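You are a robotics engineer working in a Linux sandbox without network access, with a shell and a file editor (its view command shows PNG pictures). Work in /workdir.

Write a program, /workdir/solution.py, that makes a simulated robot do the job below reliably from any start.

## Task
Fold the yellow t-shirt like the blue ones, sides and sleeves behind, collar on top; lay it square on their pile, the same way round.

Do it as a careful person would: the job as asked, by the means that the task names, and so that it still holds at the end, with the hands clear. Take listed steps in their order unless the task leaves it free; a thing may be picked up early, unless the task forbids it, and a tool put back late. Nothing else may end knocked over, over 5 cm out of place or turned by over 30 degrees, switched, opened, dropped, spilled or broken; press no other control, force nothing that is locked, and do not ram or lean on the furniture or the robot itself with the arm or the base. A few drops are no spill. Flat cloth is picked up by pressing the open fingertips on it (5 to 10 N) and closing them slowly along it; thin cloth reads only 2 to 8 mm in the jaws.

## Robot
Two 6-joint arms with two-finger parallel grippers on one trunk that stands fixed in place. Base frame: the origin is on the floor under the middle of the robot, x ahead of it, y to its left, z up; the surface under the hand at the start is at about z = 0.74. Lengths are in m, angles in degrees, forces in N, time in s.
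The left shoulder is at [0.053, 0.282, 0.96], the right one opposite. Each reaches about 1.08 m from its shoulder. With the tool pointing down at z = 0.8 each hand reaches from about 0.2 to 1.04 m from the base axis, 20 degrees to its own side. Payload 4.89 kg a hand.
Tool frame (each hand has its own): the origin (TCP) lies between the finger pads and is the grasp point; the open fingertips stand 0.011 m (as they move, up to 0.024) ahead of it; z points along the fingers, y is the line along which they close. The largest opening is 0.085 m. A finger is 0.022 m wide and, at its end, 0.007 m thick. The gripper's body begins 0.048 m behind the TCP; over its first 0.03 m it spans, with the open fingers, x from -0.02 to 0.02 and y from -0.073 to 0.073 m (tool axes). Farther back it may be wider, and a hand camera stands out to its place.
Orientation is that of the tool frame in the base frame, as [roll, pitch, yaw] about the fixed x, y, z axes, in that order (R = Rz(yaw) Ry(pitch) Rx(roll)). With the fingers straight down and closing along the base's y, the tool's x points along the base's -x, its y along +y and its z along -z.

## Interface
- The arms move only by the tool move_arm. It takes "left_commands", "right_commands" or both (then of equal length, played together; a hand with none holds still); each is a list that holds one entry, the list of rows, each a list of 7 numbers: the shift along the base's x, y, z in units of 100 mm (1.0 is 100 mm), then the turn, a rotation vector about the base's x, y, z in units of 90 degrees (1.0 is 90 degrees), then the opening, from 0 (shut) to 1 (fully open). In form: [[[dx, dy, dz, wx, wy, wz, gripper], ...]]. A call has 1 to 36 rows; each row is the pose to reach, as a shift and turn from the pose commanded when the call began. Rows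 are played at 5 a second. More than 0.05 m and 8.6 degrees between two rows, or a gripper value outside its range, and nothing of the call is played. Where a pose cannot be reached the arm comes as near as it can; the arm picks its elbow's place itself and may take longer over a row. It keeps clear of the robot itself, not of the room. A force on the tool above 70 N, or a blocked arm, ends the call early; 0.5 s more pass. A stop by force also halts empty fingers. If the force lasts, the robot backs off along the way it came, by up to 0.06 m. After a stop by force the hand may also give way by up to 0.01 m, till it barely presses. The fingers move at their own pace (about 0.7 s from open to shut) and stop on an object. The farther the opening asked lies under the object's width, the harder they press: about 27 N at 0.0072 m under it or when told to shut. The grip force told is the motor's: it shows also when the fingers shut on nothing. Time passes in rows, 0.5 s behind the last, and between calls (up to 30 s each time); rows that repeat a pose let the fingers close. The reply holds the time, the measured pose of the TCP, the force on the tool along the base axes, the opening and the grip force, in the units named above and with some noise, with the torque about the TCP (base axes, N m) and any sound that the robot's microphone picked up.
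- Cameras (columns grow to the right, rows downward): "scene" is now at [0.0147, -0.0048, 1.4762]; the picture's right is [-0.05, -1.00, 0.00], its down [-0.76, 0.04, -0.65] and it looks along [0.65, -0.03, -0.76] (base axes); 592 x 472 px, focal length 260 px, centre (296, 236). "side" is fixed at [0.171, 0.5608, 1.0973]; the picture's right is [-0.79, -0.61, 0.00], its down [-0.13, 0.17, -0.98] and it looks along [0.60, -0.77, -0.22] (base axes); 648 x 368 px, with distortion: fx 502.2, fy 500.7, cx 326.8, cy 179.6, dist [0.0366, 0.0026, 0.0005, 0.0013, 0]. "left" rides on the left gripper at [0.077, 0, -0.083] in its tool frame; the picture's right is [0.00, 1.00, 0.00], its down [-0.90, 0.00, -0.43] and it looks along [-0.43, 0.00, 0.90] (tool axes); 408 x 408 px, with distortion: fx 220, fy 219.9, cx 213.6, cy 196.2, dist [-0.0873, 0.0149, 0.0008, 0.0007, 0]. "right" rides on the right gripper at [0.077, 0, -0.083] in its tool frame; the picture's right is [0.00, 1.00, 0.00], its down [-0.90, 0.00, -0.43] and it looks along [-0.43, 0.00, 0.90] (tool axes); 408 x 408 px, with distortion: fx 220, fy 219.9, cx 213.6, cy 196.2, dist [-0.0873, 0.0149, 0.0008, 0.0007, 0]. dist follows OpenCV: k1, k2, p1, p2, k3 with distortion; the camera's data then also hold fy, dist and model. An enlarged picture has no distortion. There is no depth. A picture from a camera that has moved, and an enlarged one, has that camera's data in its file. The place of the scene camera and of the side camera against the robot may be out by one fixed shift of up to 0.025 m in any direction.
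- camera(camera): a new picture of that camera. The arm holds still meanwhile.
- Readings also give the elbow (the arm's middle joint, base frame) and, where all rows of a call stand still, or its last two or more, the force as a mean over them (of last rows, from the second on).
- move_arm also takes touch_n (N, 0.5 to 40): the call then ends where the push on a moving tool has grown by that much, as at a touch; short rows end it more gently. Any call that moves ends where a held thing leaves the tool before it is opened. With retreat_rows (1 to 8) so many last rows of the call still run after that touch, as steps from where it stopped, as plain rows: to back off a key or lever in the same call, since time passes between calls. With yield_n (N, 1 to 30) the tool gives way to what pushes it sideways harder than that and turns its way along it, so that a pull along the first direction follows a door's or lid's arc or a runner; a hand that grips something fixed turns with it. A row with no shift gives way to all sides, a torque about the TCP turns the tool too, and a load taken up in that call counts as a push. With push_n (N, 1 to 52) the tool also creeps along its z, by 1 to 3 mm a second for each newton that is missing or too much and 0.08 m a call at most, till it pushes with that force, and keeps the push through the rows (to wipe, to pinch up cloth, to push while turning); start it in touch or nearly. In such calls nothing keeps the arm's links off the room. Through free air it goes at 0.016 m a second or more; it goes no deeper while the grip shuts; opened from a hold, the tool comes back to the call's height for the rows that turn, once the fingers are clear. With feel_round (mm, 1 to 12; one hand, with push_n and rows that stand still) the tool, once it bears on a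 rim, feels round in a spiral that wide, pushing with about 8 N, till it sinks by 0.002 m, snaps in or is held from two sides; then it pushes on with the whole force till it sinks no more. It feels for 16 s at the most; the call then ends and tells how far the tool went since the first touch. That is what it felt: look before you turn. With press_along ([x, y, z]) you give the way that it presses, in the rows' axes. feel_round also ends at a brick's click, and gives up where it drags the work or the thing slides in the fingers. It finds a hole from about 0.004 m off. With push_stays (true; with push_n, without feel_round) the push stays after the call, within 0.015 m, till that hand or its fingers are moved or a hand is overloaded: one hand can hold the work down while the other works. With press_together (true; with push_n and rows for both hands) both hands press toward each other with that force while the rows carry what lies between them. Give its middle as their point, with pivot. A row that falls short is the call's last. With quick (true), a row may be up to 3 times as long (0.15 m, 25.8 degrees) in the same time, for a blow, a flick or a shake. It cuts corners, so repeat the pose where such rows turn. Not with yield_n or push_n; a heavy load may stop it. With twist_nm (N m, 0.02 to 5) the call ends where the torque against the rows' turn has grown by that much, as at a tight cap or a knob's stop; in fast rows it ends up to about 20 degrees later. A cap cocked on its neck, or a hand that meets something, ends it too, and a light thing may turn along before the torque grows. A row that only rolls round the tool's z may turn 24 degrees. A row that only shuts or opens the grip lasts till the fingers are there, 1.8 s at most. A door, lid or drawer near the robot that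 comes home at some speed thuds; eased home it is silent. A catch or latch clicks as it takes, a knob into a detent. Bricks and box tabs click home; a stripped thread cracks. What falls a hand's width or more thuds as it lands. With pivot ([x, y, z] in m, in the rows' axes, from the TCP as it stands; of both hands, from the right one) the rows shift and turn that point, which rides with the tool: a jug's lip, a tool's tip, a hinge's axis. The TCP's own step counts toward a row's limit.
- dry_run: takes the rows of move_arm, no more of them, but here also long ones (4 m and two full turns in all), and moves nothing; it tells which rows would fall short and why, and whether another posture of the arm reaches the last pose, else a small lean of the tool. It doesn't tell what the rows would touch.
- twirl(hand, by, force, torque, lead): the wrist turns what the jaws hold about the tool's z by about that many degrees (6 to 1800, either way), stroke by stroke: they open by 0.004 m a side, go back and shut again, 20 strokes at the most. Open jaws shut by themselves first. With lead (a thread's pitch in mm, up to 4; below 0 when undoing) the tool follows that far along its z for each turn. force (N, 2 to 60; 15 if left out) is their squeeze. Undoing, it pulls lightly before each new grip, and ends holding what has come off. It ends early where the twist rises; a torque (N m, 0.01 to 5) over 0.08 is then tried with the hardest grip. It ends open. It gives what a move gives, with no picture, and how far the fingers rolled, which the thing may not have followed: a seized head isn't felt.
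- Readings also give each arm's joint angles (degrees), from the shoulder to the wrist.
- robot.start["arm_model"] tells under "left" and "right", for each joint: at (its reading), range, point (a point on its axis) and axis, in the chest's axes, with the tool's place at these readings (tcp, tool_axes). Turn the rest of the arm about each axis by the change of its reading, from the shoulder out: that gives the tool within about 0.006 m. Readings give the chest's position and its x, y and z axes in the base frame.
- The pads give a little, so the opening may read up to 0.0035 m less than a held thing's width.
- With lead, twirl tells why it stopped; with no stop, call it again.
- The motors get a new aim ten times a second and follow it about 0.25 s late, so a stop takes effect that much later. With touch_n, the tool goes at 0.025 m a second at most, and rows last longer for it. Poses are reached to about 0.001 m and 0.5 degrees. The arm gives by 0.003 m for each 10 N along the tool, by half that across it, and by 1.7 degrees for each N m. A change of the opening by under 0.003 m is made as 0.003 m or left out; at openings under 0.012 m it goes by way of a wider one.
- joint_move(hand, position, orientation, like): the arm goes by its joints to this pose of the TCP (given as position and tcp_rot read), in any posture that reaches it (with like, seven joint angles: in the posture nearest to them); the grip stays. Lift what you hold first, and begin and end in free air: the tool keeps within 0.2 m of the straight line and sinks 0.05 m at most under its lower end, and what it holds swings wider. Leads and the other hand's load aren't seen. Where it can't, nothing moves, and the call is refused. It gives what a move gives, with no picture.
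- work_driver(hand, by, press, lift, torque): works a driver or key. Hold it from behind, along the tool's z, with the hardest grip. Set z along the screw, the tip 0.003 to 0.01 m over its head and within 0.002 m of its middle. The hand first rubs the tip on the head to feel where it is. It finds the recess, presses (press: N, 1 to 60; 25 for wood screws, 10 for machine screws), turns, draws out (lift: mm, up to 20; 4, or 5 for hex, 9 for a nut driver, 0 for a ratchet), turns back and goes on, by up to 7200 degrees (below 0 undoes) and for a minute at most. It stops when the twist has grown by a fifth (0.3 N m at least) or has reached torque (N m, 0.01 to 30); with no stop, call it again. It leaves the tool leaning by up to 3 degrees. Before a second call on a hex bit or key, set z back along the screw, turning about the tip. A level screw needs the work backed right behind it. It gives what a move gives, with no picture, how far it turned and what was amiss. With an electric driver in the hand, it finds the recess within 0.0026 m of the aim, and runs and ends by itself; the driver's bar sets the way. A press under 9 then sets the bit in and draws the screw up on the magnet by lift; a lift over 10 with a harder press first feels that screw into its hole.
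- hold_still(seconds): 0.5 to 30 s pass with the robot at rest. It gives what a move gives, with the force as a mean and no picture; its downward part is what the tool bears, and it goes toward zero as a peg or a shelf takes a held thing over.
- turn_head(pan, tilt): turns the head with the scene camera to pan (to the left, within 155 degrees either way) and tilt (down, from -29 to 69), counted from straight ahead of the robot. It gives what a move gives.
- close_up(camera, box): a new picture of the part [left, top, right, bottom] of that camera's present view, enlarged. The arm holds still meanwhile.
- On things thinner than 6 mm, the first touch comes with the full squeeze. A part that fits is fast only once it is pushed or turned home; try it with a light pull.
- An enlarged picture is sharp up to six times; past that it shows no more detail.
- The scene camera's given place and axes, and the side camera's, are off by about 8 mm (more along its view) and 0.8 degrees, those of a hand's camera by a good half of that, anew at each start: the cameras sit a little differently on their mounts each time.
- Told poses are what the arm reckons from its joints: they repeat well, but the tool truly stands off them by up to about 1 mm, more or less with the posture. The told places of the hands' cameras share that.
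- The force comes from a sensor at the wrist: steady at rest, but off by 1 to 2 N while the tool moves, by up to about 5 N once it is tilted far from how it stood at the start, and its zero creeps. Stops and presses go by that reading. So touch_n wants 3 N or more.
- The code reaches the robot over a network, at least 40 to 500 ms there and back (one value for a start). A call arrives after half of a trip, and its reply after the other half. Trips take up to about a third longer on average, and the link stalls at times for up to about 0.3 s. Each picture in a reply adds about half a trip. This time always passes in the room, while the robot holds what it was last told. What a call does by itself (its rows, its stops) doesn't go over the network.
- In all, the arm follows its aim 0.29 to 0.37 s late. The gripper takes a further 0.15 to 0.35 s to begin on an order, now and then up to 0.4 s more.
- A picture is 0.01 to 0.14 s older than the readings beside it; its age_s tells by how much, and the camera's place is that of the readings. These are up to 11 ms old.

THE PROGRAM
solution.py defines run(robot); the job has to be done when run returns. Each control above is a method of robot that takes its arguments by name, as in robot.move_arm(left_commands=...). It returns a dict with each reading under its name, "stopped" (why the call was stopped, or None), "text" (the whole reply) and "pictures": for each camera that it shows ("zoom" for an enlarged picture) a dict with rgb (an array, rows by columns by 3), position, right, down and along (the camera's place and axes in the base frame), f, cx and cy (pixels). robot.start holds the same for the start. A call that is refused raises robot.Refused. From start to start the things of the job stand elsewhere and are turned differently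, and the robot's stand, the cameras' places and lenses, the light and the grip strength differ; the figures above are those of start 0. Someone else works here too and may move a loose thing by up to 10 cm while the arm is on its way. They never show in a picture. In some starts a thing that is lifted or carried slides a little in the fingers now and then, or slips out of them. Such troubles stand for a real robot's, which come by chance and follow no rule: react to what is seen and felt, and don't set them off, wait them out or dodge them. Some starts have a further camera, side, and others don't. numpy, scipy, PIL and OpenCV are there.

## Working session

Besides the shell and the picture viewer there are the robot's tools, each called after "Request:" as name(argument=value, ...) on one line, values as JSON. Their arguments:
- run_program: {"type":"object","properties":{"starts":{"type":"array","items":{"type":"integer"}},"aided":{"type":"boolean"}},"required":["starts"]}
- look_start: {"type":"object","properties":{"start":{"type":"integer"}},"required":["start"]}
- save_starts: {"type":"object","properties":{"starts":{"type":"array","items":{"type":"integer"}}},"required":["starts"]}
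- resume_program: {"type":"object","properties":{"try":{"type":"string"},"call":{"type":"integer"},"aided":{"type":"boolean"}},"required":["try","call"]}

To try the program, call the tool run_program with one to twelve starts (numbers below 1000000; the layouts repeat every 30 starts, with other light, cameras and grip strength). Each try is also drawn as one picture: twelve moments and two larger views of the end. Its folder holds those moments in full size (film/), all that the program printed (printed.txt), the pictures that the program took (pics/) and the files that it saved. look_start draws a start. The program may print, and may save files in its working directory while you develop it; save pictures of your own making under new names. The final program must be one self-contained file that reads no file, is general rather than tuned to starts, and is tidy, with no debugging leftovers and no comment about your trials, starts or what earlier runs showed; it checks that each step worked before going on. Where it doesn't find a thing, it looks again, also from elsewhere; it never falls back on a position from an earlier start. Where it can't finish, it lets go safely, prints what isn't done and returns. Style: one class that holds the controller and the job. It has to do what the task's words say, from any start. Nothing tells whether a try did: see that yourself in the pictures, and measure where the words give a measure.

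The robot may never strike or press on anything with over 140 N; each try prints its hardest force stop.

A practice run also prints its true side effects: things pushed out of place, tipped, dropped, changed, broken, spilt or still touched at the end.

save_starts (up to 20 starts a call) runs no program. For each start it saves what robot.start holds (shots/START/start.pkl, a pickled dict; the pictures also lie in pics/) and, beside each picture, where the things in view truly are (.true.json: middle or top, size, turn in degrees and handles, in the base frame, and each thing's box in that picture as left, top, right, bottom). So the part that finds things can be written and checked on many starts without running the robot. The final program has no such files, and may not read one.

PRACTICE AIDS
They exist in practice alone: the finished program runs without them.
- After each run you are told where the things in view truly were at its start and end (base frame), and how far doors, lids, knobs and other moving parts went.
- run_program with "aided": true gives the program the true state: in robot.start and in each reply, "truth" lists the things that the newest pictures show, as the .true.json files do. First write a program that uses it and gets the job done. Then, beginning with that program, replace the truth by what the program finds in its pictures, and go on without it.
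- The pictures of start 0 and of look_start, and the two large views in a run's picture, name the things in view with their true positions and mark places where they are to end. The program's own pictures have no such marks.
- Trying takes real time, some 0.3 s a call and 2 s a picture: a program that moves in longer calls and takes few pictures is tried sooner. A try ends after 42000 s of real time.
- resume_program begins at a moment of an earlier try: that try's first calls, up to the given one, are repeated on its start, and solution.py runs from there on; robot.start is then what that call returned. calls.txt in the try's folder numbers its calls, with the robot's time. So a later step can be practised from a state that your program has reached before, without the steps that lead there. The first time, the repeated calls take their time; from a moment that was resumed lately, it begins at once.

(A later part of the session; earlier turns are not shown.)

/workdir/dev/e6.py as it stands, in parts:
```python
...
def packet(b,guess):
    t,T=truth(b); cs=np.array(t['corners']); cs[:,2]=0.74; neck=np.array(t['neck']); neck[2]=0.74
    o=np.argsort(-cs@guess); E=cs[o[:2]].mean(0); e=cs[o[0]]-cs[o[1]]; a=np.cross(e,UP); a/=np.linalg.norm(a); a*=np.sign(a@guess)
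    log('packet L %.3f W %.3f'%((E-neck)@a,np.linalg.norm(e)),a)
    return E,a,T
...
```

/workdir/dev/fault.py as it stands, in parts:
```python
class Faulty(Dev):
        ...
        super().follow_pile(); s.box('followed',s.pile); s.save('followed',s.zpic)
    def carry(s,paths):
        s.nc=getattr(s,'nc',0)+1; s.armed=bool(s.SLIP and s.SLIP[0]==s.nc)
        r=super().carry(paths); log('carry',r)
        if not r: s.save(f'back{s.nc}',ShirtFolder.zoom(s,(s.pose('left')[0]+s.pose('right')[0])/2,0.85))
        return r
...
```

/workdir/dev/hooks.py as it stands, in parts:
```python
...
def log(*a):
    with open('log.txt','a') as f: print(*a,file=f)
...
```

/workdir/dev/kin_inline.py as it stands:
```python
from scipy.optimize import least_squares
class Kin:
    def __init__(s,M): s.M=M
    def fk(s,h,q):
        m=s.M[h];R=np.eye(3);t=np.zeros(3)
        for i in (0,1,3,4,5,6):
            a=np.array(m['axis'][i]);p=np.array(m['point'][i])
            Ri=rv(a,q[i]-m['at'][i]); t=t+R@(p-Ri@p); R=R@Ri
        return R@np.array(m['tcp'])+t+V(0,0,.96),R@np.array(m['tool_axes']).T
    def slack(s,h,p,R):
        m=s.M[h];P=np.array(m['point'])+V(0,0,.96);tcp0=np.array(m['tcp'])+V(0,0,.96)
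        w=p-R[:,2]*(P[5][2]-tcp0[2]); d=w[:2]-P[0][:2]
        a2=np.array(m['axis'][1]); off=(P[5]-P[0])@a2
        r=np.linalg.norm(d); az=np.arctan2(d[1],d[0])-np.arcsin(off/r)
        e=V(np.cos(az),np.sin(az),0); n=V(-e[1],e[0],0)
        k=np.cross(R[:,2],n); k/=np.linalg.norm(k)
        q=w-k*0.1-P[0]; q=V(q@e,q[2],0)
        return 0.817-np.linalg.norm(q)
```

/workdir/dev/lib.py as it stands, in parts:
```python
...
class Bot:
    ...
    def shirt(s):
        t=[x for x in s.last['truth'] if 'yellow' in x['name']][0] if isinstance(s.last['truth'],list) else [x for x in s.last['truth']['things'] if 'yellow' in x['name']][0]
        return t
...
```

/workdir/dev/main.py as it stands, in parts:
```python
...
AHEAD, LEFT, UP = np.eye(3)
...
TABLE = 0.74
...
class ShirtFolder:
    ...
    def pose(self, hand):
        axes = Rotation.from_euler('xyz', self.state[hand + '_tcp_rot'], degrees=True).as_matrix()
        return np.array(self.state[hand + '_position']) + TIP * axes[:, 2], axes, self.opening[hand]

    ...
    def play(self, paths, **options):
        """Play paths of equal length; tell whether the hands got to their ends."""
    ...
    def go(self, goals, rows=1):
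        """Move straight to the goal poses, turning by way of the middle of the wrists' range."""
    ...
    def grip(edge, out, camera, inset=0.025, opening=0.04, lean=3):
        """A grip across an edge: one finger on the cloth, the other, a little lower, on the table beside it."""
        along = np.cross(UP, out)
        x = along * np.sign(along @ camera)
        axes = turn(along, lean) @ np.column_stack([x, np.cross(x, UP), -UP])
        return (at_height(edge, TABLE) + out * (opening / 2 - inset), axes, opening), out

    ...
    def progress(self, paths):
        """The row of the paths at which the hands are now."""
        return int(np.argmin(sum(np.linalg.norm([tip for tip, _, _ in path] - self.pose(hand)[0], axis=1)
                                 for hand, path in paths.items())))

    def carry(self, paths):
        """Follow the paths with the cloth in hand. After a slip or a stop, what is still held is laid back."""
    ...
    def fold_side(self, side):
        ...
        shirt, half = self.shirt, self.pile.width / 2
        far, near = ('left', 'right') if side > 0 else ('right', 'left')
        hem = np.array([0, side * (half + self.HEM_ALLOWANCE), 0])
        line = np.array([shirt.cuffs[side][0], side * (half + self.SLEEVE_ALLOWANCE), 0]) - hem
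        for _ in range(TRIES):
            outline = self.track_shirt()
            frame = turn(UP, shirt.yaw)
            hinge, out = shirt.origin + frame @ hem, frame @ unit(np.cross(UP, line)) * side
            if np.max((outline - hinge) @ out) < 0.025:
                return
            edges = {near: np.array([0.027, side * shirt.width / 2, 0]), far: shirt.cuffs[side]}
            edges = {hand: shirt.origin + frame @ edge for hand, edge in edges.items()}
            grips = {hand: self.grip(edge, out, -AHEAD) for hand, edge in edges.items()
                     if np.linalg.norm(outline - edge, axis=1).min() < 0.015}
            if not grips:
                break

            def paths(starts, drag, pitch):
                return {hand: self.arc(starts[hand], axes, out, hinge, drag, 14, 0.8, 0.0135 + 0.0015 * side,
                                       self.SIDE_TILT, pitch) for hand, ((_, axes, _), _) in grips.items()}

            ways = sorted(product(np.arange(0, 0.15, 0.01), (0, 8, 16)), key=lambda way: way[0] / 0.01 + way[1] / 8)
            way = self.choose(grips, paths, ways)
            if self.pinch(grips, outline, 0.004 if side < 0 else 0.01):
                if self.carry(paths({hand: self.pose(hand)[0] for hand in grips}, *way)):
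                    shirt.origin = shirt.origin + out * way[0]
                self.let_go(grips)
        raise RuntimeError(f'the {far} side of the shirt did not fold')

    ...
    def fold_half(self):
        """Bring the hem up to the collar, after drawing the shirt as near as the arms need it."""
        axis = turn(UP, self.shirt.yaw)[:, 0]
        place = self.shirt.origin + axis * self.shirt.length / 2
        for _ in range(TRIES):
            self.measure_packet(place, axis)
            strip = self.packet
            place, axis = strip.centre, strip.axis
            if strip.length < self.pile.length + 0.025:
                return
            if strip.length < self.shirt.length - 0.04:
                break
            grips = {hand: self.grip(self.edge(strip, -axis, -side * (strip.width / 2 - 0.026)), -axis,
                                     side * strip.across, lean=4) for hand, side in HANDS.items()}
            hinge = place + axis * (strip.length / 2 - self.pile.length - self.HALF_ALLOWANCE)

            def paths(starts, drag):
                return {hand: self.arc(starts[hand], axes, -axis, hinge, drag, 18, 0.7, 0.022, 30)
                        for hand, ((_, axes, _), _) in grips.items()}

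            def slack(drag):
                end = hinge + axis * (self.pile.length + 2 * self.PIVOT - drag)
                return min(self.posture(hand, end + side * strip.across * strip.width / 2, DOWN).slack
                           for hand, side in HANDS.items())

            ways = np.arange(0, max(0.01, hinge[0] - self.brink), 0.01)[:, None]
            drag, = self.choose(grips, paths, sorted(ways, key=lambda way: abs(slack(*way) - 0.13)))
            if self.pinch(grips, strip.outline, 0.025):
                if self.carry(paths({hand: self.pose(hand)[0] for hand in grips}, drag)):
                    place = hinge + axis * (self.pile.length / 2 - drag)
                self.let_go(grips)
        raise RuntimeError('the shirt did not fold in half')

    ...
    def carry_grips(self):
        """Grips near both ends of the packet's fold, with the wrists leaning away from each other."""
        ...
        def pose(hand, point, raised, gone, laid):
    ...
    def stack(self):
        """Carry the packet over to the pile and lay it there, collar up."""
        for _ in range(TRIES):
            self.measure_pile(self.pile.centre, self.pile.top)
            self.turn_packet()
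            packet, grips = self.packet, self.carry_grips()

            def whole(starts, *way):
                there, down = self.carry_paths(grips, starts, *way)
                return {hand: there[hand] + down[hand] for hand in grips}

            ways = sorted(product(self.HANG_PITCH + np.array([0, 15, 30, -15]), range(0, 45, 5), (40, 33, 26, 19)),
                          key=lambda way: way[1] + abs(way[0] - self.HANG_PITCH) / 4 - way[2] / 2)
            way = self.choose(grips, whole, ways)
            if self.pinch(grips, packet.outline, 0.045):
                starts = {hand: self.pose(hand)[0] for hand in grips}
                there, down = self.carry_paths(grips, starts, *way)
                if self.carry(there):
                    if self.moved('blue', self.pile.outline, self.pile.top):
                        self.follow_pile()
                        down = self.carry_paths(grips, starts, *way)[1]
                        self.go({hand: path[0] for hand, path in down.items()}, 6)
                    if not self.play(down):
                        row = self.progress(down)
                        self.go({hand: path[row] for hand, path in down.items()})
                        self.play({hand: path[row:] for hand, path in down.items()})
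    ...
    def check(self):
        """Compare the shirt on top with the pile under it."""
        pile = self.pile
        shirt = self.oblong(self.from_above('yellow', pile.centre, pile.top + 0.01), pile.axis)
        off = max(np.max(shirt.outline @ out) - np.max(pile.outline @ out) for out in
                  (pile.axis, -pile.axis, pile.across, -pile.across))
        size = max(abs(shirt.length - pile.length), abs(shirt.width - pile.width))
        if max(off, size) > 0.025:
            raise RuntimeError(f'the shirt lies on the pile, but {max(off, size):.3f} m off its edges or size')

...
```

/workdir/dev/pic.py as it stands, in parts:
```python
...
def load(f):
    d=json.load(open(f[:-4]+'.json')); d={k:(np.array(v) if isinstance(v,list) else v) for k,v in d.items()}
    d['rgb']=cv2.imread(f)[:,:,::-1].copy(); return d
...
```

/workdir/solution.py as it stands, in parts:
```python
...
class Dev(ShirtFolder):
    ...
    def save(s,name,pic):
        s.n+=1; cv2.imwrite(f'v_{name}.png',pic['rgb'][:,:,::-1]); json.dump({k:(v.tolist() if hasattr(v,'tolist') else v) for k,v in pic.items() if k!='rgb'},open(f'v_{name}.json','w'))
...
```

```bash
cd /workdir && sed -n 268,472p dev/main.py
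```

```text
    def moved(self, colour, outline, top):
        """Whether the scene camera shows that cloth outside the space over its outline, up to height top."""
        picture = self.zoom(self.middle(outline), 0.85)
        pixels = self.contour(picture, colour)
        if pixels is None:
            return False
        polygon = np.float32(outline[:, :2])
        if colour == 'blue' or top > TABLE + 0.02:
            polygon = cv2.convexHull(polygon)
        inside = [[cv2.pointPolygonTest(polygon, (float(x), float(y)), True)
                   for x, y, _ in self.ground('scene', picture, pixels[::4], z)] for z in np.linspace(TABLE, top, 5)]
        return np.mean(np.max(inside, axis=0) < -0.009) > 0.08

    def calibrate(self):
        """Find how the two cameras sit on their mounts, from views of the flat shirt that have to agree."""
        for _ in range(TRIES):
            outline, picture, pixels = self.from_ahead(self.find('yellow'))
            views = []
            for yaw, shift in ((-90, (-0.02, 0.06, 0)), (0, (-0.08, 0, 0)), (90, (-0.12, 0.04, 0)),
                               (90, (0.02, -0.12, 0))):
                view = self.peer(self.middle(outline) + shift, yaw)
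                seen = self.contour(view, 'yellow')
                if seen is not None:
                    seen = seen[self.unhidden(view, seen)][::4]
                    views += [(view, seen)] if len(seen) else []

            def misfit(errors, scale):
                reference = self.ground('scene', picture, pixels, TABLE + 0.002, errors[:6])
                normals = np.cross(np.roll(reference, 4, axis=0) - np.roll(reference, -4, axis=0), UP)
                normals /= np.linalg.norm(normals, axis=1, keepdims=True) + 1e-9
                points = np.vstack([self.ground('right', *view, TABLE + 0.002, errors[6:]) for view in views])
                nearest = cKDTree(reference).query(points)[1]
                gaps = np.sum((points - reference[nearest]) * normals[nearest], axis=1)
                spread = np.repeat([0.02, 0.015, 0.005, 0.008], 3)
                return np.r_[np.arctan(gaps / scale) * scale, 0.002 * errors / spread]

            errors = np.zeros(12)
            if len(views) > 2:
                for scale in (0.03, 0.008, 0.003):
                    fit = least_squares(misfit, errors, args=(scale,), x_scale=0.01, max_nfev=15)
                    errors = fit.x
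                if np.percentile(np.abs(fit.fun), 75) < 0.002:
                    self.errors = {'scene': errors[:6], 'right': errors[6:]}
                    return
        raise RuntimeError('the cameras do not agree on where the shirt lies')

    @staticmethod
    def align(model, outline, origin, yaw):
        """Origin and yaw, searched round the given ones, that lay the model's points on an outline; and the misfit."""
        tree = cKDTree(outline[:, :2])
        model = model[::max(1, len(model) // 120)]

        def gaps(pose):
            return tree.query((model @ turn(UP, pose[2]).T)[:, :2] + pose[:2])[0]

        steps = np.linspace(-0.12, 0.12, 13)
        guesses = np.array([*origin[:2], yaw]) + np.array(list(product(steps, steps, range(-24, 25, 8))))
        best = min(guesses, key=lambda pose: np.minimum(gaps(pose), 0.025).mean())
        for scale in (0.01, 0.003):
            best = least_squares(gaps, best, loss='cauchy', f_scale=scale, x_scale=(0.01, 0.01, 2)).x
        return at_height(best, origin[2]), best[2], np.percentile(gaps(best), 75)

    @staticmethod
    def oblong(outline, axis):
        """Centre, axis, length and width of an oblong outline whose axis lies near the given one."""
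        for _ in range(4):
            across = np.cross(UP, axis)
            u, v = outline @ axis, outline @ across
            stations = u.min() + np.ptp(u) * np.linspace(0.15, 0.85, 15)
            bands = [v[np.argsort(np.abs(u - station))[:max(8, len(u) // 40)]] for station in stations]
            left, right = np.array([band.max() for band in bands]), np.array([band.min() for band in bands])
            centre = axis * (u.min() + u.max()) / 2 + across * np.mean(left + right) / 2
            axis = unit(axis + across * np.polyfit(stations, (left + right) / 2, 1)[0])
        return SimpleNamespace(outline=outline, centre=at_height(centre, TABLE), axis=axis, length=np.ptp(u),
                               across=np.cross(UP, axis), width=np.mean(left - right), span=np.ptp(v))

    @staticmethod
    def edge(box, out, offset):
        """The point of an oblong's end that faces out, so far to the left of its middle as seen along out."""
        across = np.cross(UP, out)
        points = box.outline - box.centre
        band = np.abs(points @ across - offset) < 0.01
        if not band.any():
            raise RuntimeError('the cloth is out of shape')
        return box.centre + across * offset + out * np.percentile(points[band & (points @ out > 0)] @ out, 70)

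    def measure_shirt(self, outline):
        """Frame (middle of the hem, yaw toward the collar), shape and sizes of the shirt as it lies flat."""
        points = (outline - self.middle(outline))[::3]
        moments = cv2.moments(np.float32(points[:, :2] * 1000))
        centre = np.array([moments['m10'], moments['m01'], 0]) / moments['m00'] / 1000
        tree = cKDTree(points - centre)
        mirrors = {yaw: turn(UP, 2 * yaw) @ np.diag([1, -1, 1]) for yaw in range(-90, 90, 2)}
        yaw = min(mirrors, key=lambda yaw: tree.query(tree.data @ mirrors[yaw].T)[0].mean())
        u, v, _ = (tree.data @ turn(UP, yaw)).T
        axis = turn(UP, yaw)[:, 0] * np.sign(u[np.abs(v).argmax()])
        u = outline @ axis
        body = self.oblong(outline[u < u.min() + 0.5 * np.ptp(u)], axis)
        origin, yaw = self.edge(body, -body.axis, 0), heading(body.axis)
        shape = (outline - origin) @ turn(UP, yaw) * (1, 1, 0)
        cuffs = {}
        for side in HANDS.values():
            sleeve = shape[side * shape[:, 1] > body.width / 2 + 0.015]
            if len(sleeve) < 20:
                raise RuntimeError('the yellow shirt does not lie spread out')
            lower, upper = sleeve[sleeve[:, 0].argmin()], sleeve[(side * sleeve[:, 1]).argmax()]
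            cuffs[side] = lower + self.CUFF * (upper - lower)
        self.shirt = SimpleNamespace(origin=origin, yaw=yaw, shape=shape, cuffs=cuffs, width=body.width,
                                     length=shape[:, 0].max())

    def measure_pile(self, place, top):
        """The pile as an oblong whose axis points to the collars, told by the notch of the neck."""
        outline = self.from_above('blue', place, top - 0.008)
        corners = cv2.boxPoints(cv2.minAreaRect(np.float32(outline[:, :2])))
        pile = self.oblong(outline, unit(at_height(max(np.diff(corners[:3], axis=0), key=np.linalg.norm), 0)))

        def notch(out):
            sides = [self.edge(pile, out, offset * pile.width) for offset in (-0.26, 0.26)]
            return (np.mean(sides, axis=0) - self.edge(pile, out, 0)) @ out

        self.pile = self.oblong(outline, max(pile.axis, -pile.axis, key=notch))
        self.pile.top = top

    def measure_packet(self, place, axis):
        self.packet = self.oblong(self.from_above('yellow', place, TABLE + 0.01), axis)

    # ---------------------------------------------------------------- handling cloth

    @staticmethod
    def grip(edge, out, camera, inset=0.025, opening=0.04, lean=3):
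        """A grip across an edge: one finger on the cloth, the other, a little lower, on the table beside it."""
        along = np.cross(UP, out)
        x = along * np.sign(along @ camera)
        axes = turn(along, lean) @ np.column_stack([x, np.cross(x, UP), -UP])
        return (at_height(edge, TABLE) + out * (opening / 2 - inset), axes, opening), out

    @staticmethod
    def shut(grip):
        """Where the fingertips of a grip will be once they have closed."""
        (tip, _, opening), out = grip
        return tip - out * (opening / 2 - 0.002) + 0.003 * UP

    @staticmethod
    def release(pose, opening=0.026):
        """A path that opens the jaws a little, draws them off the cloth and lifts them, a little more upright."""
        tip, axes, _ = pose
        upright = np.cross(axes[:, 2], -UP)
        return [(tip - axes[:, 2] * back + UP * rise, Rotation.from_rotvec(share * upright).as_matrix() @ axes, opening)
                for back, rise, share in ((0, 0, 0), (0, 0, 0), (0.007, 0.01, 0), (0.012, 0.028, 0.12),
                                          (0.012, 0.052, 0.24))]

    def let_go(self, hands, opening=0.026):
        self.play({hand: self.release(self.pose(hand), opening) for hand in hands})

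    def holding(self, hand):
        return self.opening[hand] == 0 and self.state[hand + '_grip_width'] > 0.0008

    def press(self, poses, clearance, force):
        """Come down from above to a clearance over the poses and creep on until the fingertips press."""
        for height, rows in ((0.07, 1), (clearance, 3)):
            if not self.go({hand: (tip + height * UP, axes, opening)
                            for hand, (tip, axes, opening) in poses.items()}, rows):
                return False
        for _ in range(6):
            self.play({hand: [self.pose(hand)] * 3 for hand in poses}, push_n=force)
            if min(self.state[hand + '_ft_force'][2] for hand in poses) > 2.5:
                return True
        return False

    def pinch(self, grips, outline, thickness):
        """Take hold of the cloth at the grips, unless it has been moved; the finger on the cloth stays in place."""
        if (self.press({hand: pose for hand, (pose, _) in grips.items()}, max(0.003, 0.3 * thickness), 7)
                and not self.moved('yellow', outline, TABLE + thickness)):
            self.play({hand: [(self.pose(hand)[0] - out * (opening - max(gap, 0.004)) / 2, axes, gap)
                              for gap in (*np.arange(opening - 0.006, 0.011, -0.006), 0, 0)]
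                       for hand, ((_, axes, opening), out) in grips.items()}, push_n=7)
            if all(map(self.holding, grips)):
                return True
        self.let_go(grips, 0.04)
        return False

    @staticmethod
    def arc(start, axes, out, hinge, drag, rows, height, land, tilt, pitch=0):
        """A path that first drags all the cloth outward by a pinched edge, then lays that edge over a hinge line."""
        radius = (start - hinge) @ out
        path = [(start + out * pull + UP * min(0.015, pull / 4), axes, 0)
                for pull in np.linspace(0, drag, int(np.ceil(drag / 0.03)) + 1)[1:]]
        for t in np.linspace(0, 1, rows + 1)[1:]:
            late = max(0, (t - 0.3) / 0.7)
            tip = (start + out * (radius * (np.cos(np.pi * t) - 1) + 0.004 * t + drag)
                   + UP * (height * radius * np.sin(np.pi * t) + land * t))
            path.append((tip, turn(LEFT, -pitch * late) @ turn(np.cross(out, UP), tilt * late) @ axes, 0))
        return path + path[-1:]

    def progress(self, paths):
        """The row of the paths at which the hands are now."""
        return int(np.argmin(sum(np.linalg.norm([tip for tip, _, _ in path] - self.pose(hand)[0], axis=1)
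                                 for hand, path in paths.items())))

    def carry(self, paths):
        """Follow the paths with the cloth in hand. After a slip or a stop, what is still held is laid back."""
        starts = {hand: self.pose(hand) for hand in paths}
        if self.play(paths) and all(map(self.holding, paths)):
            return True
        if any(map(self.holding, paths)):
```

```bash
cd /workdir && cat dev/fake2.py; cat /tmp/t.py; cat /tmp/t5.py; ls runs; ls runs/016* | head -40
```

```text
"""stand-in with a geometric cloth and a crude renderer; checks code paths, row limits, reach, perception logic"""
import sys,pickle,json,os,time,numpy as np,cv2,importlib;sys.path[:0]=['/workdir','/workdir/dev']
from lib import *
exec(open('/workdir/dev/kin_inline.py').read()); exec(open('/workdir/dev/lay.py').read())
def fill(poly,res):
    poly=np.array(poly); lo=poly.min(0); im=np.zeros(((np.ptp(poly,axis=0)/res).astype(int)+2)[::-1],np.uint8)
    cv2.fillPoly(im,[np.int32((poly-lo)/res*16)],1,shift=4); v,u=np.nonzero(im); return np.column_stack([u*res+lo[0],v*res+lo[1],0*u])
H=[(0,.1665),(.262,.1665),(.247,.203),(.34,.255),(.448,.053),(.4345,.02)]
SH=fill(H+[(u,-v) for u,v in H[::-1]],0.0015)
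H=[(-.1145,.0945),(.09,.0945),(.1145,.053),(.101,.02)]; BL=fill(H+[(u,-v) for u,v in H[::-1]],0.0015)
class Fake:
    class Refused(Exception): pass
    def __init__(s,n,events=()):
        s.start=pickle.load(open(f'/workdir/shots/{n%30}/start.pkl','rb')); rng=np.random.default_rng(n); s.K=Kin(s.start['arm_model'])
        s.st={k:v for k,v in s.start.items() if k!='pictures'}; s.rows=s.calls=s.pics=s.drys=0; s.events=dict(events)
        o,yaw,pc,py=LAY[n%30]; s.cloth=SH@rz(yaw).T+V(o[0],o[1],.742); s.pc=V(pc[0],pc[1],0); s.py=py+90
        s.err={'scene':np.r_[rng.normal(0,.012,3),rng.normal(0,.008,3)],'right':np.r_[rng.normal(0,.003,3),rng.normal(0,.005,3)]}
        p=s.start['pictures']['right']; R=s.R('right'); s.rel=((p['position']-s.st['right_position'])@R,R.T@np.column_stack([p['right'],p['down'],p['along']]))
        s.held={}; s.pinches=0
    def R(s,h): return Rot.from_euler('xyz',s.st[h+'_tcp_rot'],degrees=True).as_matrix()
    def tip(s,h): return np.array(s.st[h+'_position'])+0.024*s.R(h)[:,2]
    def poses(s,kw):
        out={}
        for h in('left','right'):
            if h+'_commands' in kw:
                r=np.array(kw[h+'_commands'][0]); assert len(r)<=36 and r[:,6].min()>=0 and r[:,6].max()<=1,r
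                out[h]=[(np.array(s.st[h+'_position'])+x[:3]*.1,Rot.from_rotvec(x[3:6]*np.pi/2).as_matrix()@s.R(h),x[6]) for x in r]
        assert len({len(v) for v in out.values()})==1
        return out
    def move_arm(s,**kw):
        s.st=dict(s.st,stopped=None); s.calls+=1; P=s.poses(kw); rel={}
        for h,path in P.items():
            p0,R0=np.array(s.st[h+'_position']),s.R(h); pp,RR=p0,R0
            for p,R,g in path:
                d=np.linalg.norm(p-pp); a=np.degrees(Rot.from_matrix(R@RR.T).magnitude()); sl=s.K.slack(h,p,R)
                if d>0.05 or a>8.6 or sl<0:
                    import traceback; print('LIMIT',h,round(d,3),round(a,1),round(sl,3),[(f.name,f.lineno) for f in traceback.extract_stack()[-4:-1]])
                pp,RR=p,R
                if h in s.held:
                    if g>0: rel[h]=s.held.pop(h)
                    else: s.held[h].append(p+0.024*R[:,2])
            p=p.copy()
            if 'push_n' in kw: p[2]=0.741-0.024*R[2,2]
            if 'touch_n' in kw and np.linalg.norm((p-s.pc)[:2])<.09: p[2]=0.806; s.st['stopped']='touch'
            if 'push_n' in kw and g==1: s.cloth=(s.cloth-p0*V(1,1,0))@rz(np.degrees(Rot.from_matrix(R@R0.T).as_rotvec()[2])).T+p*V(1,1,0)
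            s.st[h+'_position']=p.tolist(); s.st[h+'_tcp_rot']=Rot.from_matrix(R).as_euler('xyz',degrees=True).tolist()
            s.st[h+'_ft_force']=[0,0,kw.get('push_n',0)]
            if 'push_n' in kw and g==0 and np.linalg.norm((s.cloth-s.tip(h))[:,:2],axis=1).min()<.003: s.held[h]=[s.tip(h)]
            s.st[h+'_grip_width']=0.003 if h in s.held else g*0.085
        if rel: s.drop(rel)
        if 'push_n' in kw and g==0: s.pinches+=1
        for k in list(s.events):
            if k[0]=='shirt' and s.pinches==k[1] and 'push_n' not in kw and not s.held and max(s.tip(h)[2] for h in P)<.82 and len(P)==2 and not rel:
                d=s.events.pop(k); c=s.cloth.mean(0); s.cloth=(s.cloth-c)@rz(d[2]).T+c+V(d[0],d[1],0)
            if k[0]=='pile' and s.pinches==k[1]: d=s.events.pop(k); s.pc+=V(d[0],d[1],0); s.py+=d[2]
        n=len(path); s.rows+=n; s.st['time_s']+=n*0.2+1
        return s.st
    def drop(s,rel):
        A=np.array([np.array(v)[0] for v in rel.values()]); B=np.array([v[-1] for v in rel.values()]); M=np.mean([v for v in rel.values()],0)
        if len(M)<3: return
        if M[:,2].max()>0.97 and B[0,2]>0.78:
            e0,e1=A[0]-A[1],B[0]-B[1]; R=rz(np.degrees(np.arctan2(e1[1],e1[0])-np.arctan2(e0[1],e0[0])))@rv(e0*V(1,1,0),180)
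            s.cloth=(s.cloth-A.mean(0))@R.T+B.mean(0); s.cloth[:,2]=0.792; return
        k=M[:,2].argmax(); m=(M[k]-M[-1])*V(1,1,0); m/=np.linalg.norm(m); line=M[len(M)-(9 if abs(m[1])>.7 else 11)]@m
        drag=2*line-(M[0]+M[-1])@m; s.cloth+=m*drag; line-=0.005; d=s.cloth@m-line; f=d>0
        s.cloth[f]-=2*d[f,None]*m; s.cloth[f,2]+=0.005
    def dry_run(s,**kw):
        s.drys+=1; return {'text':'every row is in reach' if min(s.K.slack(h,p,R) for h,q in s.poses(kw).items() for p,R,g in q)>0 else 'no'}
    def hold_still(s,seconds): s.st['time_s']+=seconds; return s.st
    def render(s,name,pic):
        s.pics+=1; A=np.column_stack([pic['right'],pic['down'],pic['along']]); e=s.err[name]; B=A@Rot.from_rotvec(e[3:]).as_matrix()
        true=dict(pic,position=pic['position']+A@e[:3],right=B[:,0],down=B[:,1],along=B[:,2]); im=np.full_like(pic['rgb'],180); h,w=im.shape[:2]
        pile=np.vstack([BL@rz(s.py).T+s.pc+V(0,0,z) for z in(.742,.752,.763,.775)])
        for P,c in((pile,(50,85,140)),(s.cloth,(190,155,60))):
            uv=project(true,P[(P-true['position'])@true['along']>0.6*np.linalg.norm(P-true['position'],axis=1)]); uv=np.floor(uv).astype(int); uv=uv[(uv>=0).all(1)&(uv<(w,h)).all(1)]
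            m=np.zeros((h,w),np.uint8); m[uv[:,1],uv[:,0]]=1; im[cv2.morphologyEx(m,cv2.MORPH_CLOSE,np.ones((3,3)))>0]=c
        return dict(pic,rgb=im)
    def camera(s,camera):
        pic=dict(s.start['pictures'][camera])
        if camera=='right': R=s.R('right'); A=R@s.rel[1]; pic.update(position=s.st['right_position']+R@s.rel[0],right=A[:,0],down=A[:,1],along=A[:,2])
        return {**s.st,'pictures':{camera:s.render(camera,pic)}}
    def close_up(s,camera,box):
        pic=dict(s.start['pictures'][camera]); k=pic['rgb'].shape[1]/(box[2]-box[0]); pic.pop('dist',0); pic.pop('fy',0)
        pic.update(f=pic['f']*k,cx=(pic['cx']-box[0])*k,cy=(pic['cy']-box[1])*k)
        return {**s.st,'pictures':{'zoom':s.render(camera,pic)}}
if __name__=='__main__':
    import solution; os.makedirs('/tmp/f',exist_ok=True); os.chdir('/tmp/f'); ev=eval(os.environ.get('EV','{}'))
    for n in sys.argv[1:]:
        t=time.time(); f=Fake(int(n),ev); solution.run(f); c=(f.cloth-f.pc)@rz(f.py)
        print(n,'rows',f.rows,'calls',f.calls,'pics',f.pics,'dry',f.drys,'t %.0f'%f.st['time_s'],'cpu %.0f'%(time.time()-t),c.min(0)[:2].round(3),c.max(0)[:2].round(3))
import sys;sys.path[:0]=['/workdir','/workdir/dev']
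import solution,numpy as np,time
from scipy.spatial.distance import cdist
from fake2 import Fake
F=solution.ShirtFolder
old=F.choose
def margins(self,P):
    A={h:[self.posture(h,t,a) for t,a,_ in p+self.release(p[-1])] for h,p in P.items()}
    L,R=A['left'],A['right']
    return [min(a.slack for a in L+R),max(a.slack for a in L+R),min(min(cdist(a.wrist,b.upper).min(),cdist(b.wrist,a.upper).min()) for a,b in zip(L,R)),min(cdist(a.wrist,b.wrist).min() for a,b in zip(L,R))]
out=[]
og=F.carry_grips
def cg(self):
    g=og(self); out.append('grip %d'%(1000*min(self.posture(h,t+0.06*solution.UP,a).slack for h,((t,a,_),_) in g.items()))); return g
F.carry_grips=cg
def choose(self,grips,paths,ways):
    ways=list(ways); starts={h:self.shut(g) for h,g in grips.items()}; t=time.time()
    try:
        w=old(self,grips,paths,ways); out.append('%-14s %s %.1fs'%(np.round(w,2).tolist(),np.int32(np.array(margins(self,paths(starts,*w)))*1000),time.time()-t)); return w
    except RuntimeError:
        for w in ways[::len(ways)//8]: print(w,np.round(margins(self,paths(starts,*w)),3))
        raise
F.choose=choose
for n in sys.argv[1:]:
    out.clear(); f=Fake(int(n)); solution.run(f); print(n,' | '.join(out),flush=True)
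import sys,os;sys.path[:0]=['/workdir','/workdir/dev']
import solution,fake2,numpy as np
os.chdir('/tmp/f')
for n in map(int,sys.argv[1:]):
    f=fake2.Fake(n); d=solution.Faulty(f); d.__dict__.update(solution.VAR[n]); d.work(); c=(f.cloth-f.pc)@fake2.rz(f.py); print(n,f.pinches,c.min(0)[:2].round(3),c.max(0)[:2].round(3),flush=True)
002_start1
004_start0
005_start0
006_start17
006_start19
006_start22
006_start9
007_start0
007_start1
007_start10
007_start17
007_start2
007_start22
007_start3
007_start4
007_start5
007_start7
007_start8
007_start9
008_start0
009_start0
010_start0
010_start1
010_start11
010_start12
010_start14
010_start15
010_start2
010_start22
010_start29
010_start3
010_start8
010_start9
011_start34
011_start35
011_start36
011_start37
011_start39
011_start40
011_start41
011_start43
011_start48
011_start49
011_start53
011_start58
012_start34
012_start35
012_start36
012_start37
012_start39
012_start40
012_start41
012_start43
012_start48
012_start49
012_start53
012_start58
013_start0
013_start1
013_start2
013_start3
013_start4
013_start5
014_start64
014_start65
014_start66
014_start69
014_start70
014_start71
014_start73
014_start77
014_start79
014_start80
014_start83
014_start88
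015_start1203
015_start151511
015_start23315
015_start299983
015_start370369
015_start3994
015_start45006
015_start600021
015_start66669
015_start810023
015_start93010
015_start990028
016_start1230
016_start151545
016_start23342
016_start299956
016_start370402
016_start4021
016_start45038
016_start600054
016_start66702
016_start810055
016_start93044
016_start990056
runs/016_start1230:
calls.txt
film
film.png
log.txt
o_end.npy
o_packet1.npy
o_packet2.npy
o_packet3.npy
o_pile1.npy
o_pile2.npy
o_pile3.npy
o_track1.npy
o_track2.npy
o_track3.npy
o_track4.npy
o_track5.npy
pics
printed.txt
solution.py
v_end.json
v_end.png
v_ends.json
v_ends.png
v_hang.json
v_hang.png
v_laid.json
v_laid.png
v_laids.json
v_laids.png
v_moved1.json
v_moved1.png
v_moved2.json
v_moved2.png
v_moved3.json
v_moved3.png
v_moved4.json
v_moved4.png
v_moved5.json
v_moved5.png
```

```bash
cd /workdir && cp dev/main.py solution.py && cat /tmp/m2.py; for s in 151545 299956 600054 810055 990056; do echo == $s; ls runs/016_start$s | grep -E 'v_.*png' | tr '\n' ' '; echo; grep -vE '^T ' runs/016_start$s/log.txt | cut -c1-170 | grep -E 'FAULT|carry|packet|track|layout|way|end' ; cat runs/016_start$s/printed.txt; done
```

```text
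import cv2,numpy as np,sys,glob,os
run,names,starts,w,cols=sys.argv[1:6]; w=int(w); cols=int(cols); ims=[]
st=starts.split(',') if starts!='all' else sorted((d.split('start')[-1] for d in glob.glob(f'/workdir/runs/{run}_start*')),key=int)
for s in st:
    for n in names.split(','):
        f=f'/workdir/runs/{run}_start{s}/v_{n}.png'
        if not os.path.exists(f): continue
        a=cv2.imread(f); h=int(w*0.7); k=min(w/a.shape[1],h/a.shape[0]); a=cv2.resize(a,None,fx=k,fy=k,interpolation=cv2.INTER_AREA)
        b=np.zeros((h,w,3),np.uint8); b[:min(h,a.shape[0]),:min(w,a.shape[1])]=a[:h,:w]; cv2.putText(b,f'{s}:{n}',(3,14),0,0.5,(0,0,255),1); ims.append(b)
while len(ims)%cols: ims.append(ims[0]*0)
cv2.imwrite('/workdir/dev/m.png',np.vstack([np.hstack(ims[i:i+cols]) for i in range(0,len(ims),cols)]))
== 151545
v_back1.png v_moved1.png v_moved2.png v_pile1.png v_pile2.png v_slip.png v_track1.png v_track2.png v_track3.png 
layout 15 {'SLIP': (1, 'right', 7)}
track [0.417, -0.013] yaw 1.1
way [0.0, 0.0]
FAULT slip
carry False
track [0.416, -0.018] yaw 1.1
way [0.0, 0.0]
track [0.416, -0.02] yaw 1.3
Not done: the right side of the shirt did not fold
== 299956
v_back2.png v_moved1.png v_moved2.png v_pile1.png v_pile2.png v_slip.png v_track1.png v_track2.png v_track3.png v_track4.png 
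layout 16 {'SLIP': (2, 'left', 7)}
track [0.459, -0.006] yaw -0.8
way [0.0, 0.0]
carry True
track [0.458, -0.011] yaw -0.6
track [0.458, -0.012] yaw -0.5
way [0.0, 0.0]
FAULT slip
carry False
track [0.456, 0.014] yaw -0.4
Not done: the left side of the shirt did not fold
== 600054
v_back3.png v_moved1.png v_moved2.png v_moved3.png v_packet1.png v_packet1s.png v_packet2.png v_packet2s.png v_pile1.png v_pile2.png v_slip.png v_track1.png v_track2.png v_track3.png v_track4.png 
layout 24 {'SLIP': (3, 'left', -10)}
track [0.43, -0.046] yaw -4.5
way [0.0, 0.0]
carry True
track [0.427, -0.051] yaw -4.7
track [0.427, -0.051] yaw -4.7
way [0.0, 8.0]
carry True
track [0.427, -0.052] yaw -4.3
packet1 c [0.647, -0.068] yaw -4.4 L 0.441 W 0.179 span 0.184
way [0.16]
FAULT slip
carry False
packet2 c [0.562, -0.062] yaw -3.9 L 0.334 W 0.177 span 0.189
Not done: the shirt did not fold in half
== 810055
v_back4.png v_end.png v_ends.png v_hang.png v_laid.png v_laids.png v_moved1.png v_moved2.png v_moved3.png v_moved4.png v_moved5.png v_moved6.png v_moved7.png v_packet1.png v_packet1s.png v_packet2.png v_packet2s.png v_packet3.png v_packet3s.png v_packet4.png v_packet4s.png v_pile1.png v_pile2.png v_pile3.png v_pile4.png v_slip.png v_track1.png v_track2.png v_track3.png v_track4.png 
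layout 25 {'SLIP': (4, 'right', 8)}
track [0.417, -0.036] yaw -5.5
way [0.0, 0.0]
carry True
track [0.416, -0.041] yaw -5.3
track [0.416, -0.041] yaw -5.3
way [0.0, 0.0]
carry True
track [0.413, -0.035] yaw -4.6
packet1 c [0.634, -0.053] yaw -4.6 L 0.443 W 0.178 span 0.183
way [0.14]
carry True
packet2 c [0.605, -0.047] yaw -4.0 L 0.231 W 0.185 span 0.187
packet3 c [0.649, -0.045] yaw 179.1 L 0.231 W 0.183 span 0.186
way [70, 5, 40]
FAULT slip
carry False
packet4 c [0.694, -0.018] yaw 161.4 L 0.247 W 0.148 span 0.198
way [70, 10, 40]
carry True
end c [0.59, -0.438] yaw 24.9 L 0.265 W 0.148 span 0.187
Not done: the shirt lies on the pile, but 0.044 m off its edges or size
== 990056
v_back4.png v_end.png v_ends.png v_hang.png v_laid.png v_laids.png v_moved1.png v_moved2.png v_moved3.png v_moved4.png v_moved5.png v_moved6.png v_moved7.png v_packet1.png v_packet1s.png v_packet2.png v_packet2s.png v_packet3.png v_packet3s.png v_packet4.png v_packet4s.png v_pile1.png v_pile2.png v_pile3.png v_pile4.png v_slip.png v_track1.png v_track2.png v_track3.png v_track4.png 
layout 26 {'SLIP': (4, 'left', 17)}
track [0.43, 0.003] yaw 0.6
way [0.0, 0.0]
carry True
track [0.429, -0.003] yaw 0.6
track [0.429, -0.004] yaw 0.5
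way [0.0, 0.0]
carry True
track [0.426, 0.003] yaw 0.4
packet1 c [0.646, 0.005] yaw 0.3 L 0.444 W 0.170 span 0.174
way [0.12]
carry True
packet2 c [0.637, 0.005] yaw 2.5 L 0.233 W 0.178 span 0.181
packet3 c [0.68, 0.012] yaw -179.6 L 0.234 W 0.176 span 0.179
way [40, 0, 40]
FAULT slip
carry False
packet4 c [0.691, -0.005] yaw 168.0 L 0.239 W 0.156 span 0.181
way [40, 0, 33]
carry True
end c [0.517, -0.382] yaw 17.4 L 0.257 W 0.170 span 0.219
Not done: the shirt lies on the pile, but 0.037 m off its edges or size
```

```bash
cd /workdir && python /tmp/m2.py 016 slip,back1,back2,back3,back4,track3,packet2s,packet4s 151545,299956,600054,810055,990056 380 4 && echo ok
```

```text
ok
```

View /workdir/dev/m.png

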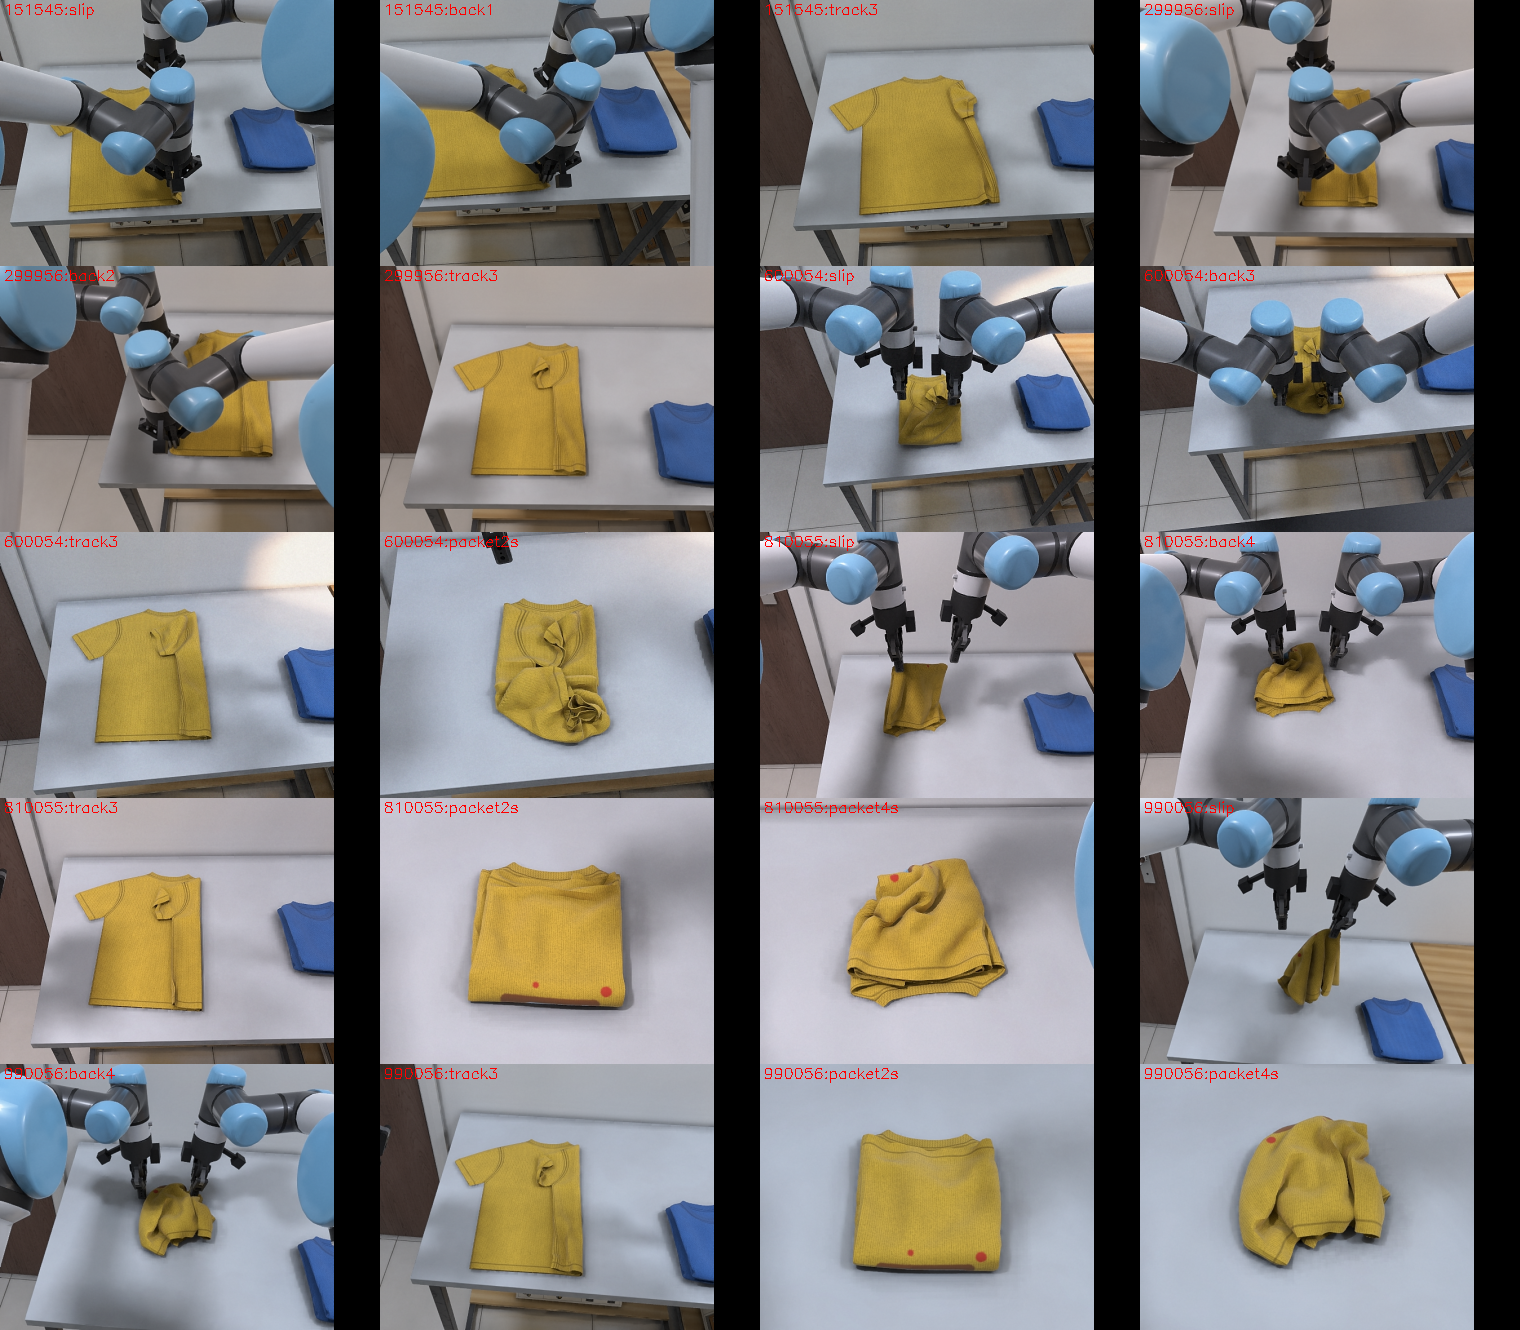

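```bash
cd /workdir && python - <<'EOF'
p='dev/main.py'; s=open(p).read()
def rep(a,b):
    global s
    assert s.count(a)==1,(s.count(a),a); s=s.replace(a,b)
rep('''    def carry(self, paths):
        """Follow the paths with the cloth in hand. After a slip or a stop, what is still held is laid back."""
        starts = {hand: self.pose(hand) for hand in paths}
        if self.play(paths) and all(map(self.holding, paths)):
            return True
        if any(map(self.holding, paths)):
            row = self.progress(paths)
            self.go({hand: path[row] for hand, path in paths.items()})
            self.play({hand: path[row::-1] + [starts[hand]] for hand, path in paths.items()})
        return False
''','''    def carry(self, grips, paths):
        """Follow the paths with the cloth in hand; tell whether it got to their ends.

        After a slip or a stop, a fold that is over its top is finished, and anything else is drawn out flat again.
        """
        if self.play(paths) and all(map(self.holding, paths)):
            return True
        held = list(filter(self.holding, paths))
        if not held:
            return False
        heights = np.array([tip[2] - TABLE for tip, _, _ in paths[held[0]]])
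        now = self.progress(paths)
        finish = now >= heights.argmax() and heights[-1] < 0.05
        rows = range(now, len(heights)) if finish else range(now, max(0, np.argmax(heights > 0.022) - 1) - 1, -1)
        for row, pull in zip(rows, np.linspace(0, 0 if finish else 0.03, len(rows))):
            shifts = {hand: pull * out + 0.05 * UP * (hand not in held) for hand, (_, out) in grips.items()}
            self.go({hand: (path[row][0] + shifts[hand], *path[row][1:]) for hand, path in paths.items()})
        return finish
''')
rep('''            if np.max((outline - hinge) @ out) < 0.025:
                return
            edges = {near: np.array([0.027, side * shirt.width / 2, 0]), far: shirt.cuffs[side]}
            edges = {hand: shirt.origin + frame @ edge for hand, edge in edges.items()}
            grips = {hand: self.grip(edge, out, -AHEAD) for hand, edge in edges.items()
                     if np.linalg.norm(outline - edge, axis=1).min() < 0.015}
            if not grips:
''','''            if np.max((outline - hinge) @ out) < 0.025:
                return
            spots = {near: np.array([0.027, side * shirt.width / 2, 0]), far: shirt.cuffs[side]}
            edges = {hand: outline[np.linalg.norm(outline - shirt.origin - frame @ spot, axis=1).argmin()]
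                     for hand, spot in spots.items()}
            grips = {hand: self.grip(edge, out, -AHEAD) for hand, edge in edges.items() if (edge - hinge) @ out > 0.025}
            if not grips:
''')
rep("if self.carry(paths({hand: self.pose(hand)[0] for hand in grips}, *way)):","if self.carry(grips, paths({hand: self.pose(hand)[0] for hand in grips}, *way)):")
rep("if self.carry(paths({hand: self.pose(hand)[0] for hand in grips}, drag)):","if self.carry(grips, paths({hand: self.pose(hand)[0] for hand in grips}, drag)):")
rep("if self.carry(there):","if self.carry(grips, there):")
rep("if strip.length < self.pile.length + 0.025:","if strip.length < self.pile.length + 0.035:")
rep('''            packet, grips = self.packet, self.carry_grips()
''','''            packet, grips = self.packet, self.carry_grips()
            if max(abs(packet.width - self.pile.width), packet.span - packet.width) > 0.025:
                raise RuntimeError('the folded shirt has lost its shape')
''')
rep("pile.centre, pile.top + 0.01), pile.axis)","pile.centre, pile.top + 0.015), pile.axis)")
open(p,'w').write(s)
EOF
awk 'length>120{print FILENAME": "FNR}' dev/main.py
cat > /tmp/t6.py <<'EOF'
# how far the nearest outline point lies from the nominal grip spots in the logged runs
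import numpy as np,glob,re
for d in sorted(glob.glob('/workdir/runs/015_*')):
    L=open(d+'/log.txt').read(); m=re.search(r'shirt .* L (\S+) W (\S+) (\{.*\})',L); W=float(m[2]); C=eval(m[3]); out=[]
    for k,side in((1,-1),(3,1)):
        o=np.load(d+f'/o_track{k}.npy')[:,:2]
        for sp in((0.027,side*W/2),C[side]):
            e=o[np.linalg.norm(o-sp,axis=1).argmin()]-sp; out.append(np.round(e*1000*(1,side)).astype(int).tolist())
    print(d[-10:],out)
EOF
python /tmp/t6.py
```

```text
_start1203 [[-1, -1], [-1, 1], [0, -1], [-2, 2]]
tart151511 [[0, 0], [-2, 2], [-1, 0], [-1, 2]]
start23315 [[-1, 0], [0, 2], [-1, 0], [-1, 2]]
tart299983 [[0, 0], [-2, 1], [-1, 0], [-1, 2]]
tart370369 [[-1, -1], [-2, 2], [0, -1], [-2, 2]]
_start3994 [[-1, 0], [-2, 3], [0, -1], [-3, 2]]
start45006 [[-1, 0], [-1, 4], [-1, 1], [-1, 3]]
tart600021 [[0, 0], [-2, 2], [0, -1], [-2, 2]]
start66669 [[0, 0], [0, 3], [-1, -1], [-1, 2]]
tart810023 [[1, -1], [-1, 2], [0, 0], [0, 2]]
start93010 [[0, 0], [-2, 1], [1, -1], [-1, 2]]
tart990028 [[0, 0], [-2, 2], [0, -1], [-3, 3]]
```

```bash
cd /workdir && python - <<'EOF'
p='dev/main.py'; s=open(p).read()
a='''        rows = range(now, len(heights)) if finish else range(now, max(0, np.argmax(heights > 0.022) - 1) - 1, -1)
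'''
b='''        rows = range(now, len(heights)) if finish else np.flatnonzero(heights[:now + 1] > 0.02)[::-1]
'''
assert a in s; open(p,'w').write(s.replace(a,b))
p='dev/fault.py'; s=open(p).read()
s=s.replace("def carry(s,paths):","def carry(s,grips,paths):").replace("super().carry(paths)","super().carry(grips,paths)").replace("if not r: s.save(f'back","if s.SLIP and s.SLIP[0]==s.nc: s.save(f'back")
open(p,'w').write(s)
EOF
cp dev/main.py solution.py && (time python dev/fake2.py 30 41 52 57 2>&1 | tail -12) 2>&1 | tail -16; python -m pyflakes solution.py 2>&1 | head; grep -nE "open\(|imwrite|np\.save|truth|print" solution.py
```

```text
The yellow shirt lies folded on the pile.
30 rows 475 calls 52 pics 26 dry 4 t 153 cpu 6 [-0.121 -0.101] [0.123 0.1  ]
The yellow shirt lies folded on the pile.
41 rows 479 calls 52 pics 26 dry 4 t 153 cpu 5 [-0.121 -0.102] [0.123 0.102]
The yellow shirt lies folded on the pile.
52 rows 474 calls 52 pics 26 dry 4 t 152 cpu 4 [-0.121 -0.101] [0.122 0.101]
The yellow shirt lies folded on the pile.
57 rows 479 calls 52 pics 26 dry 4 t 153 cpu 3 [-0.122 -0.101] [0.122 0.101]

real	0m18.609s
user	0m22.271s
sys	0m0.977s
python3.13: No module named pyflakes
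734:            print('The yellow shirt lies folded on the pile.')
736:            print('Not done:', trouble)
```

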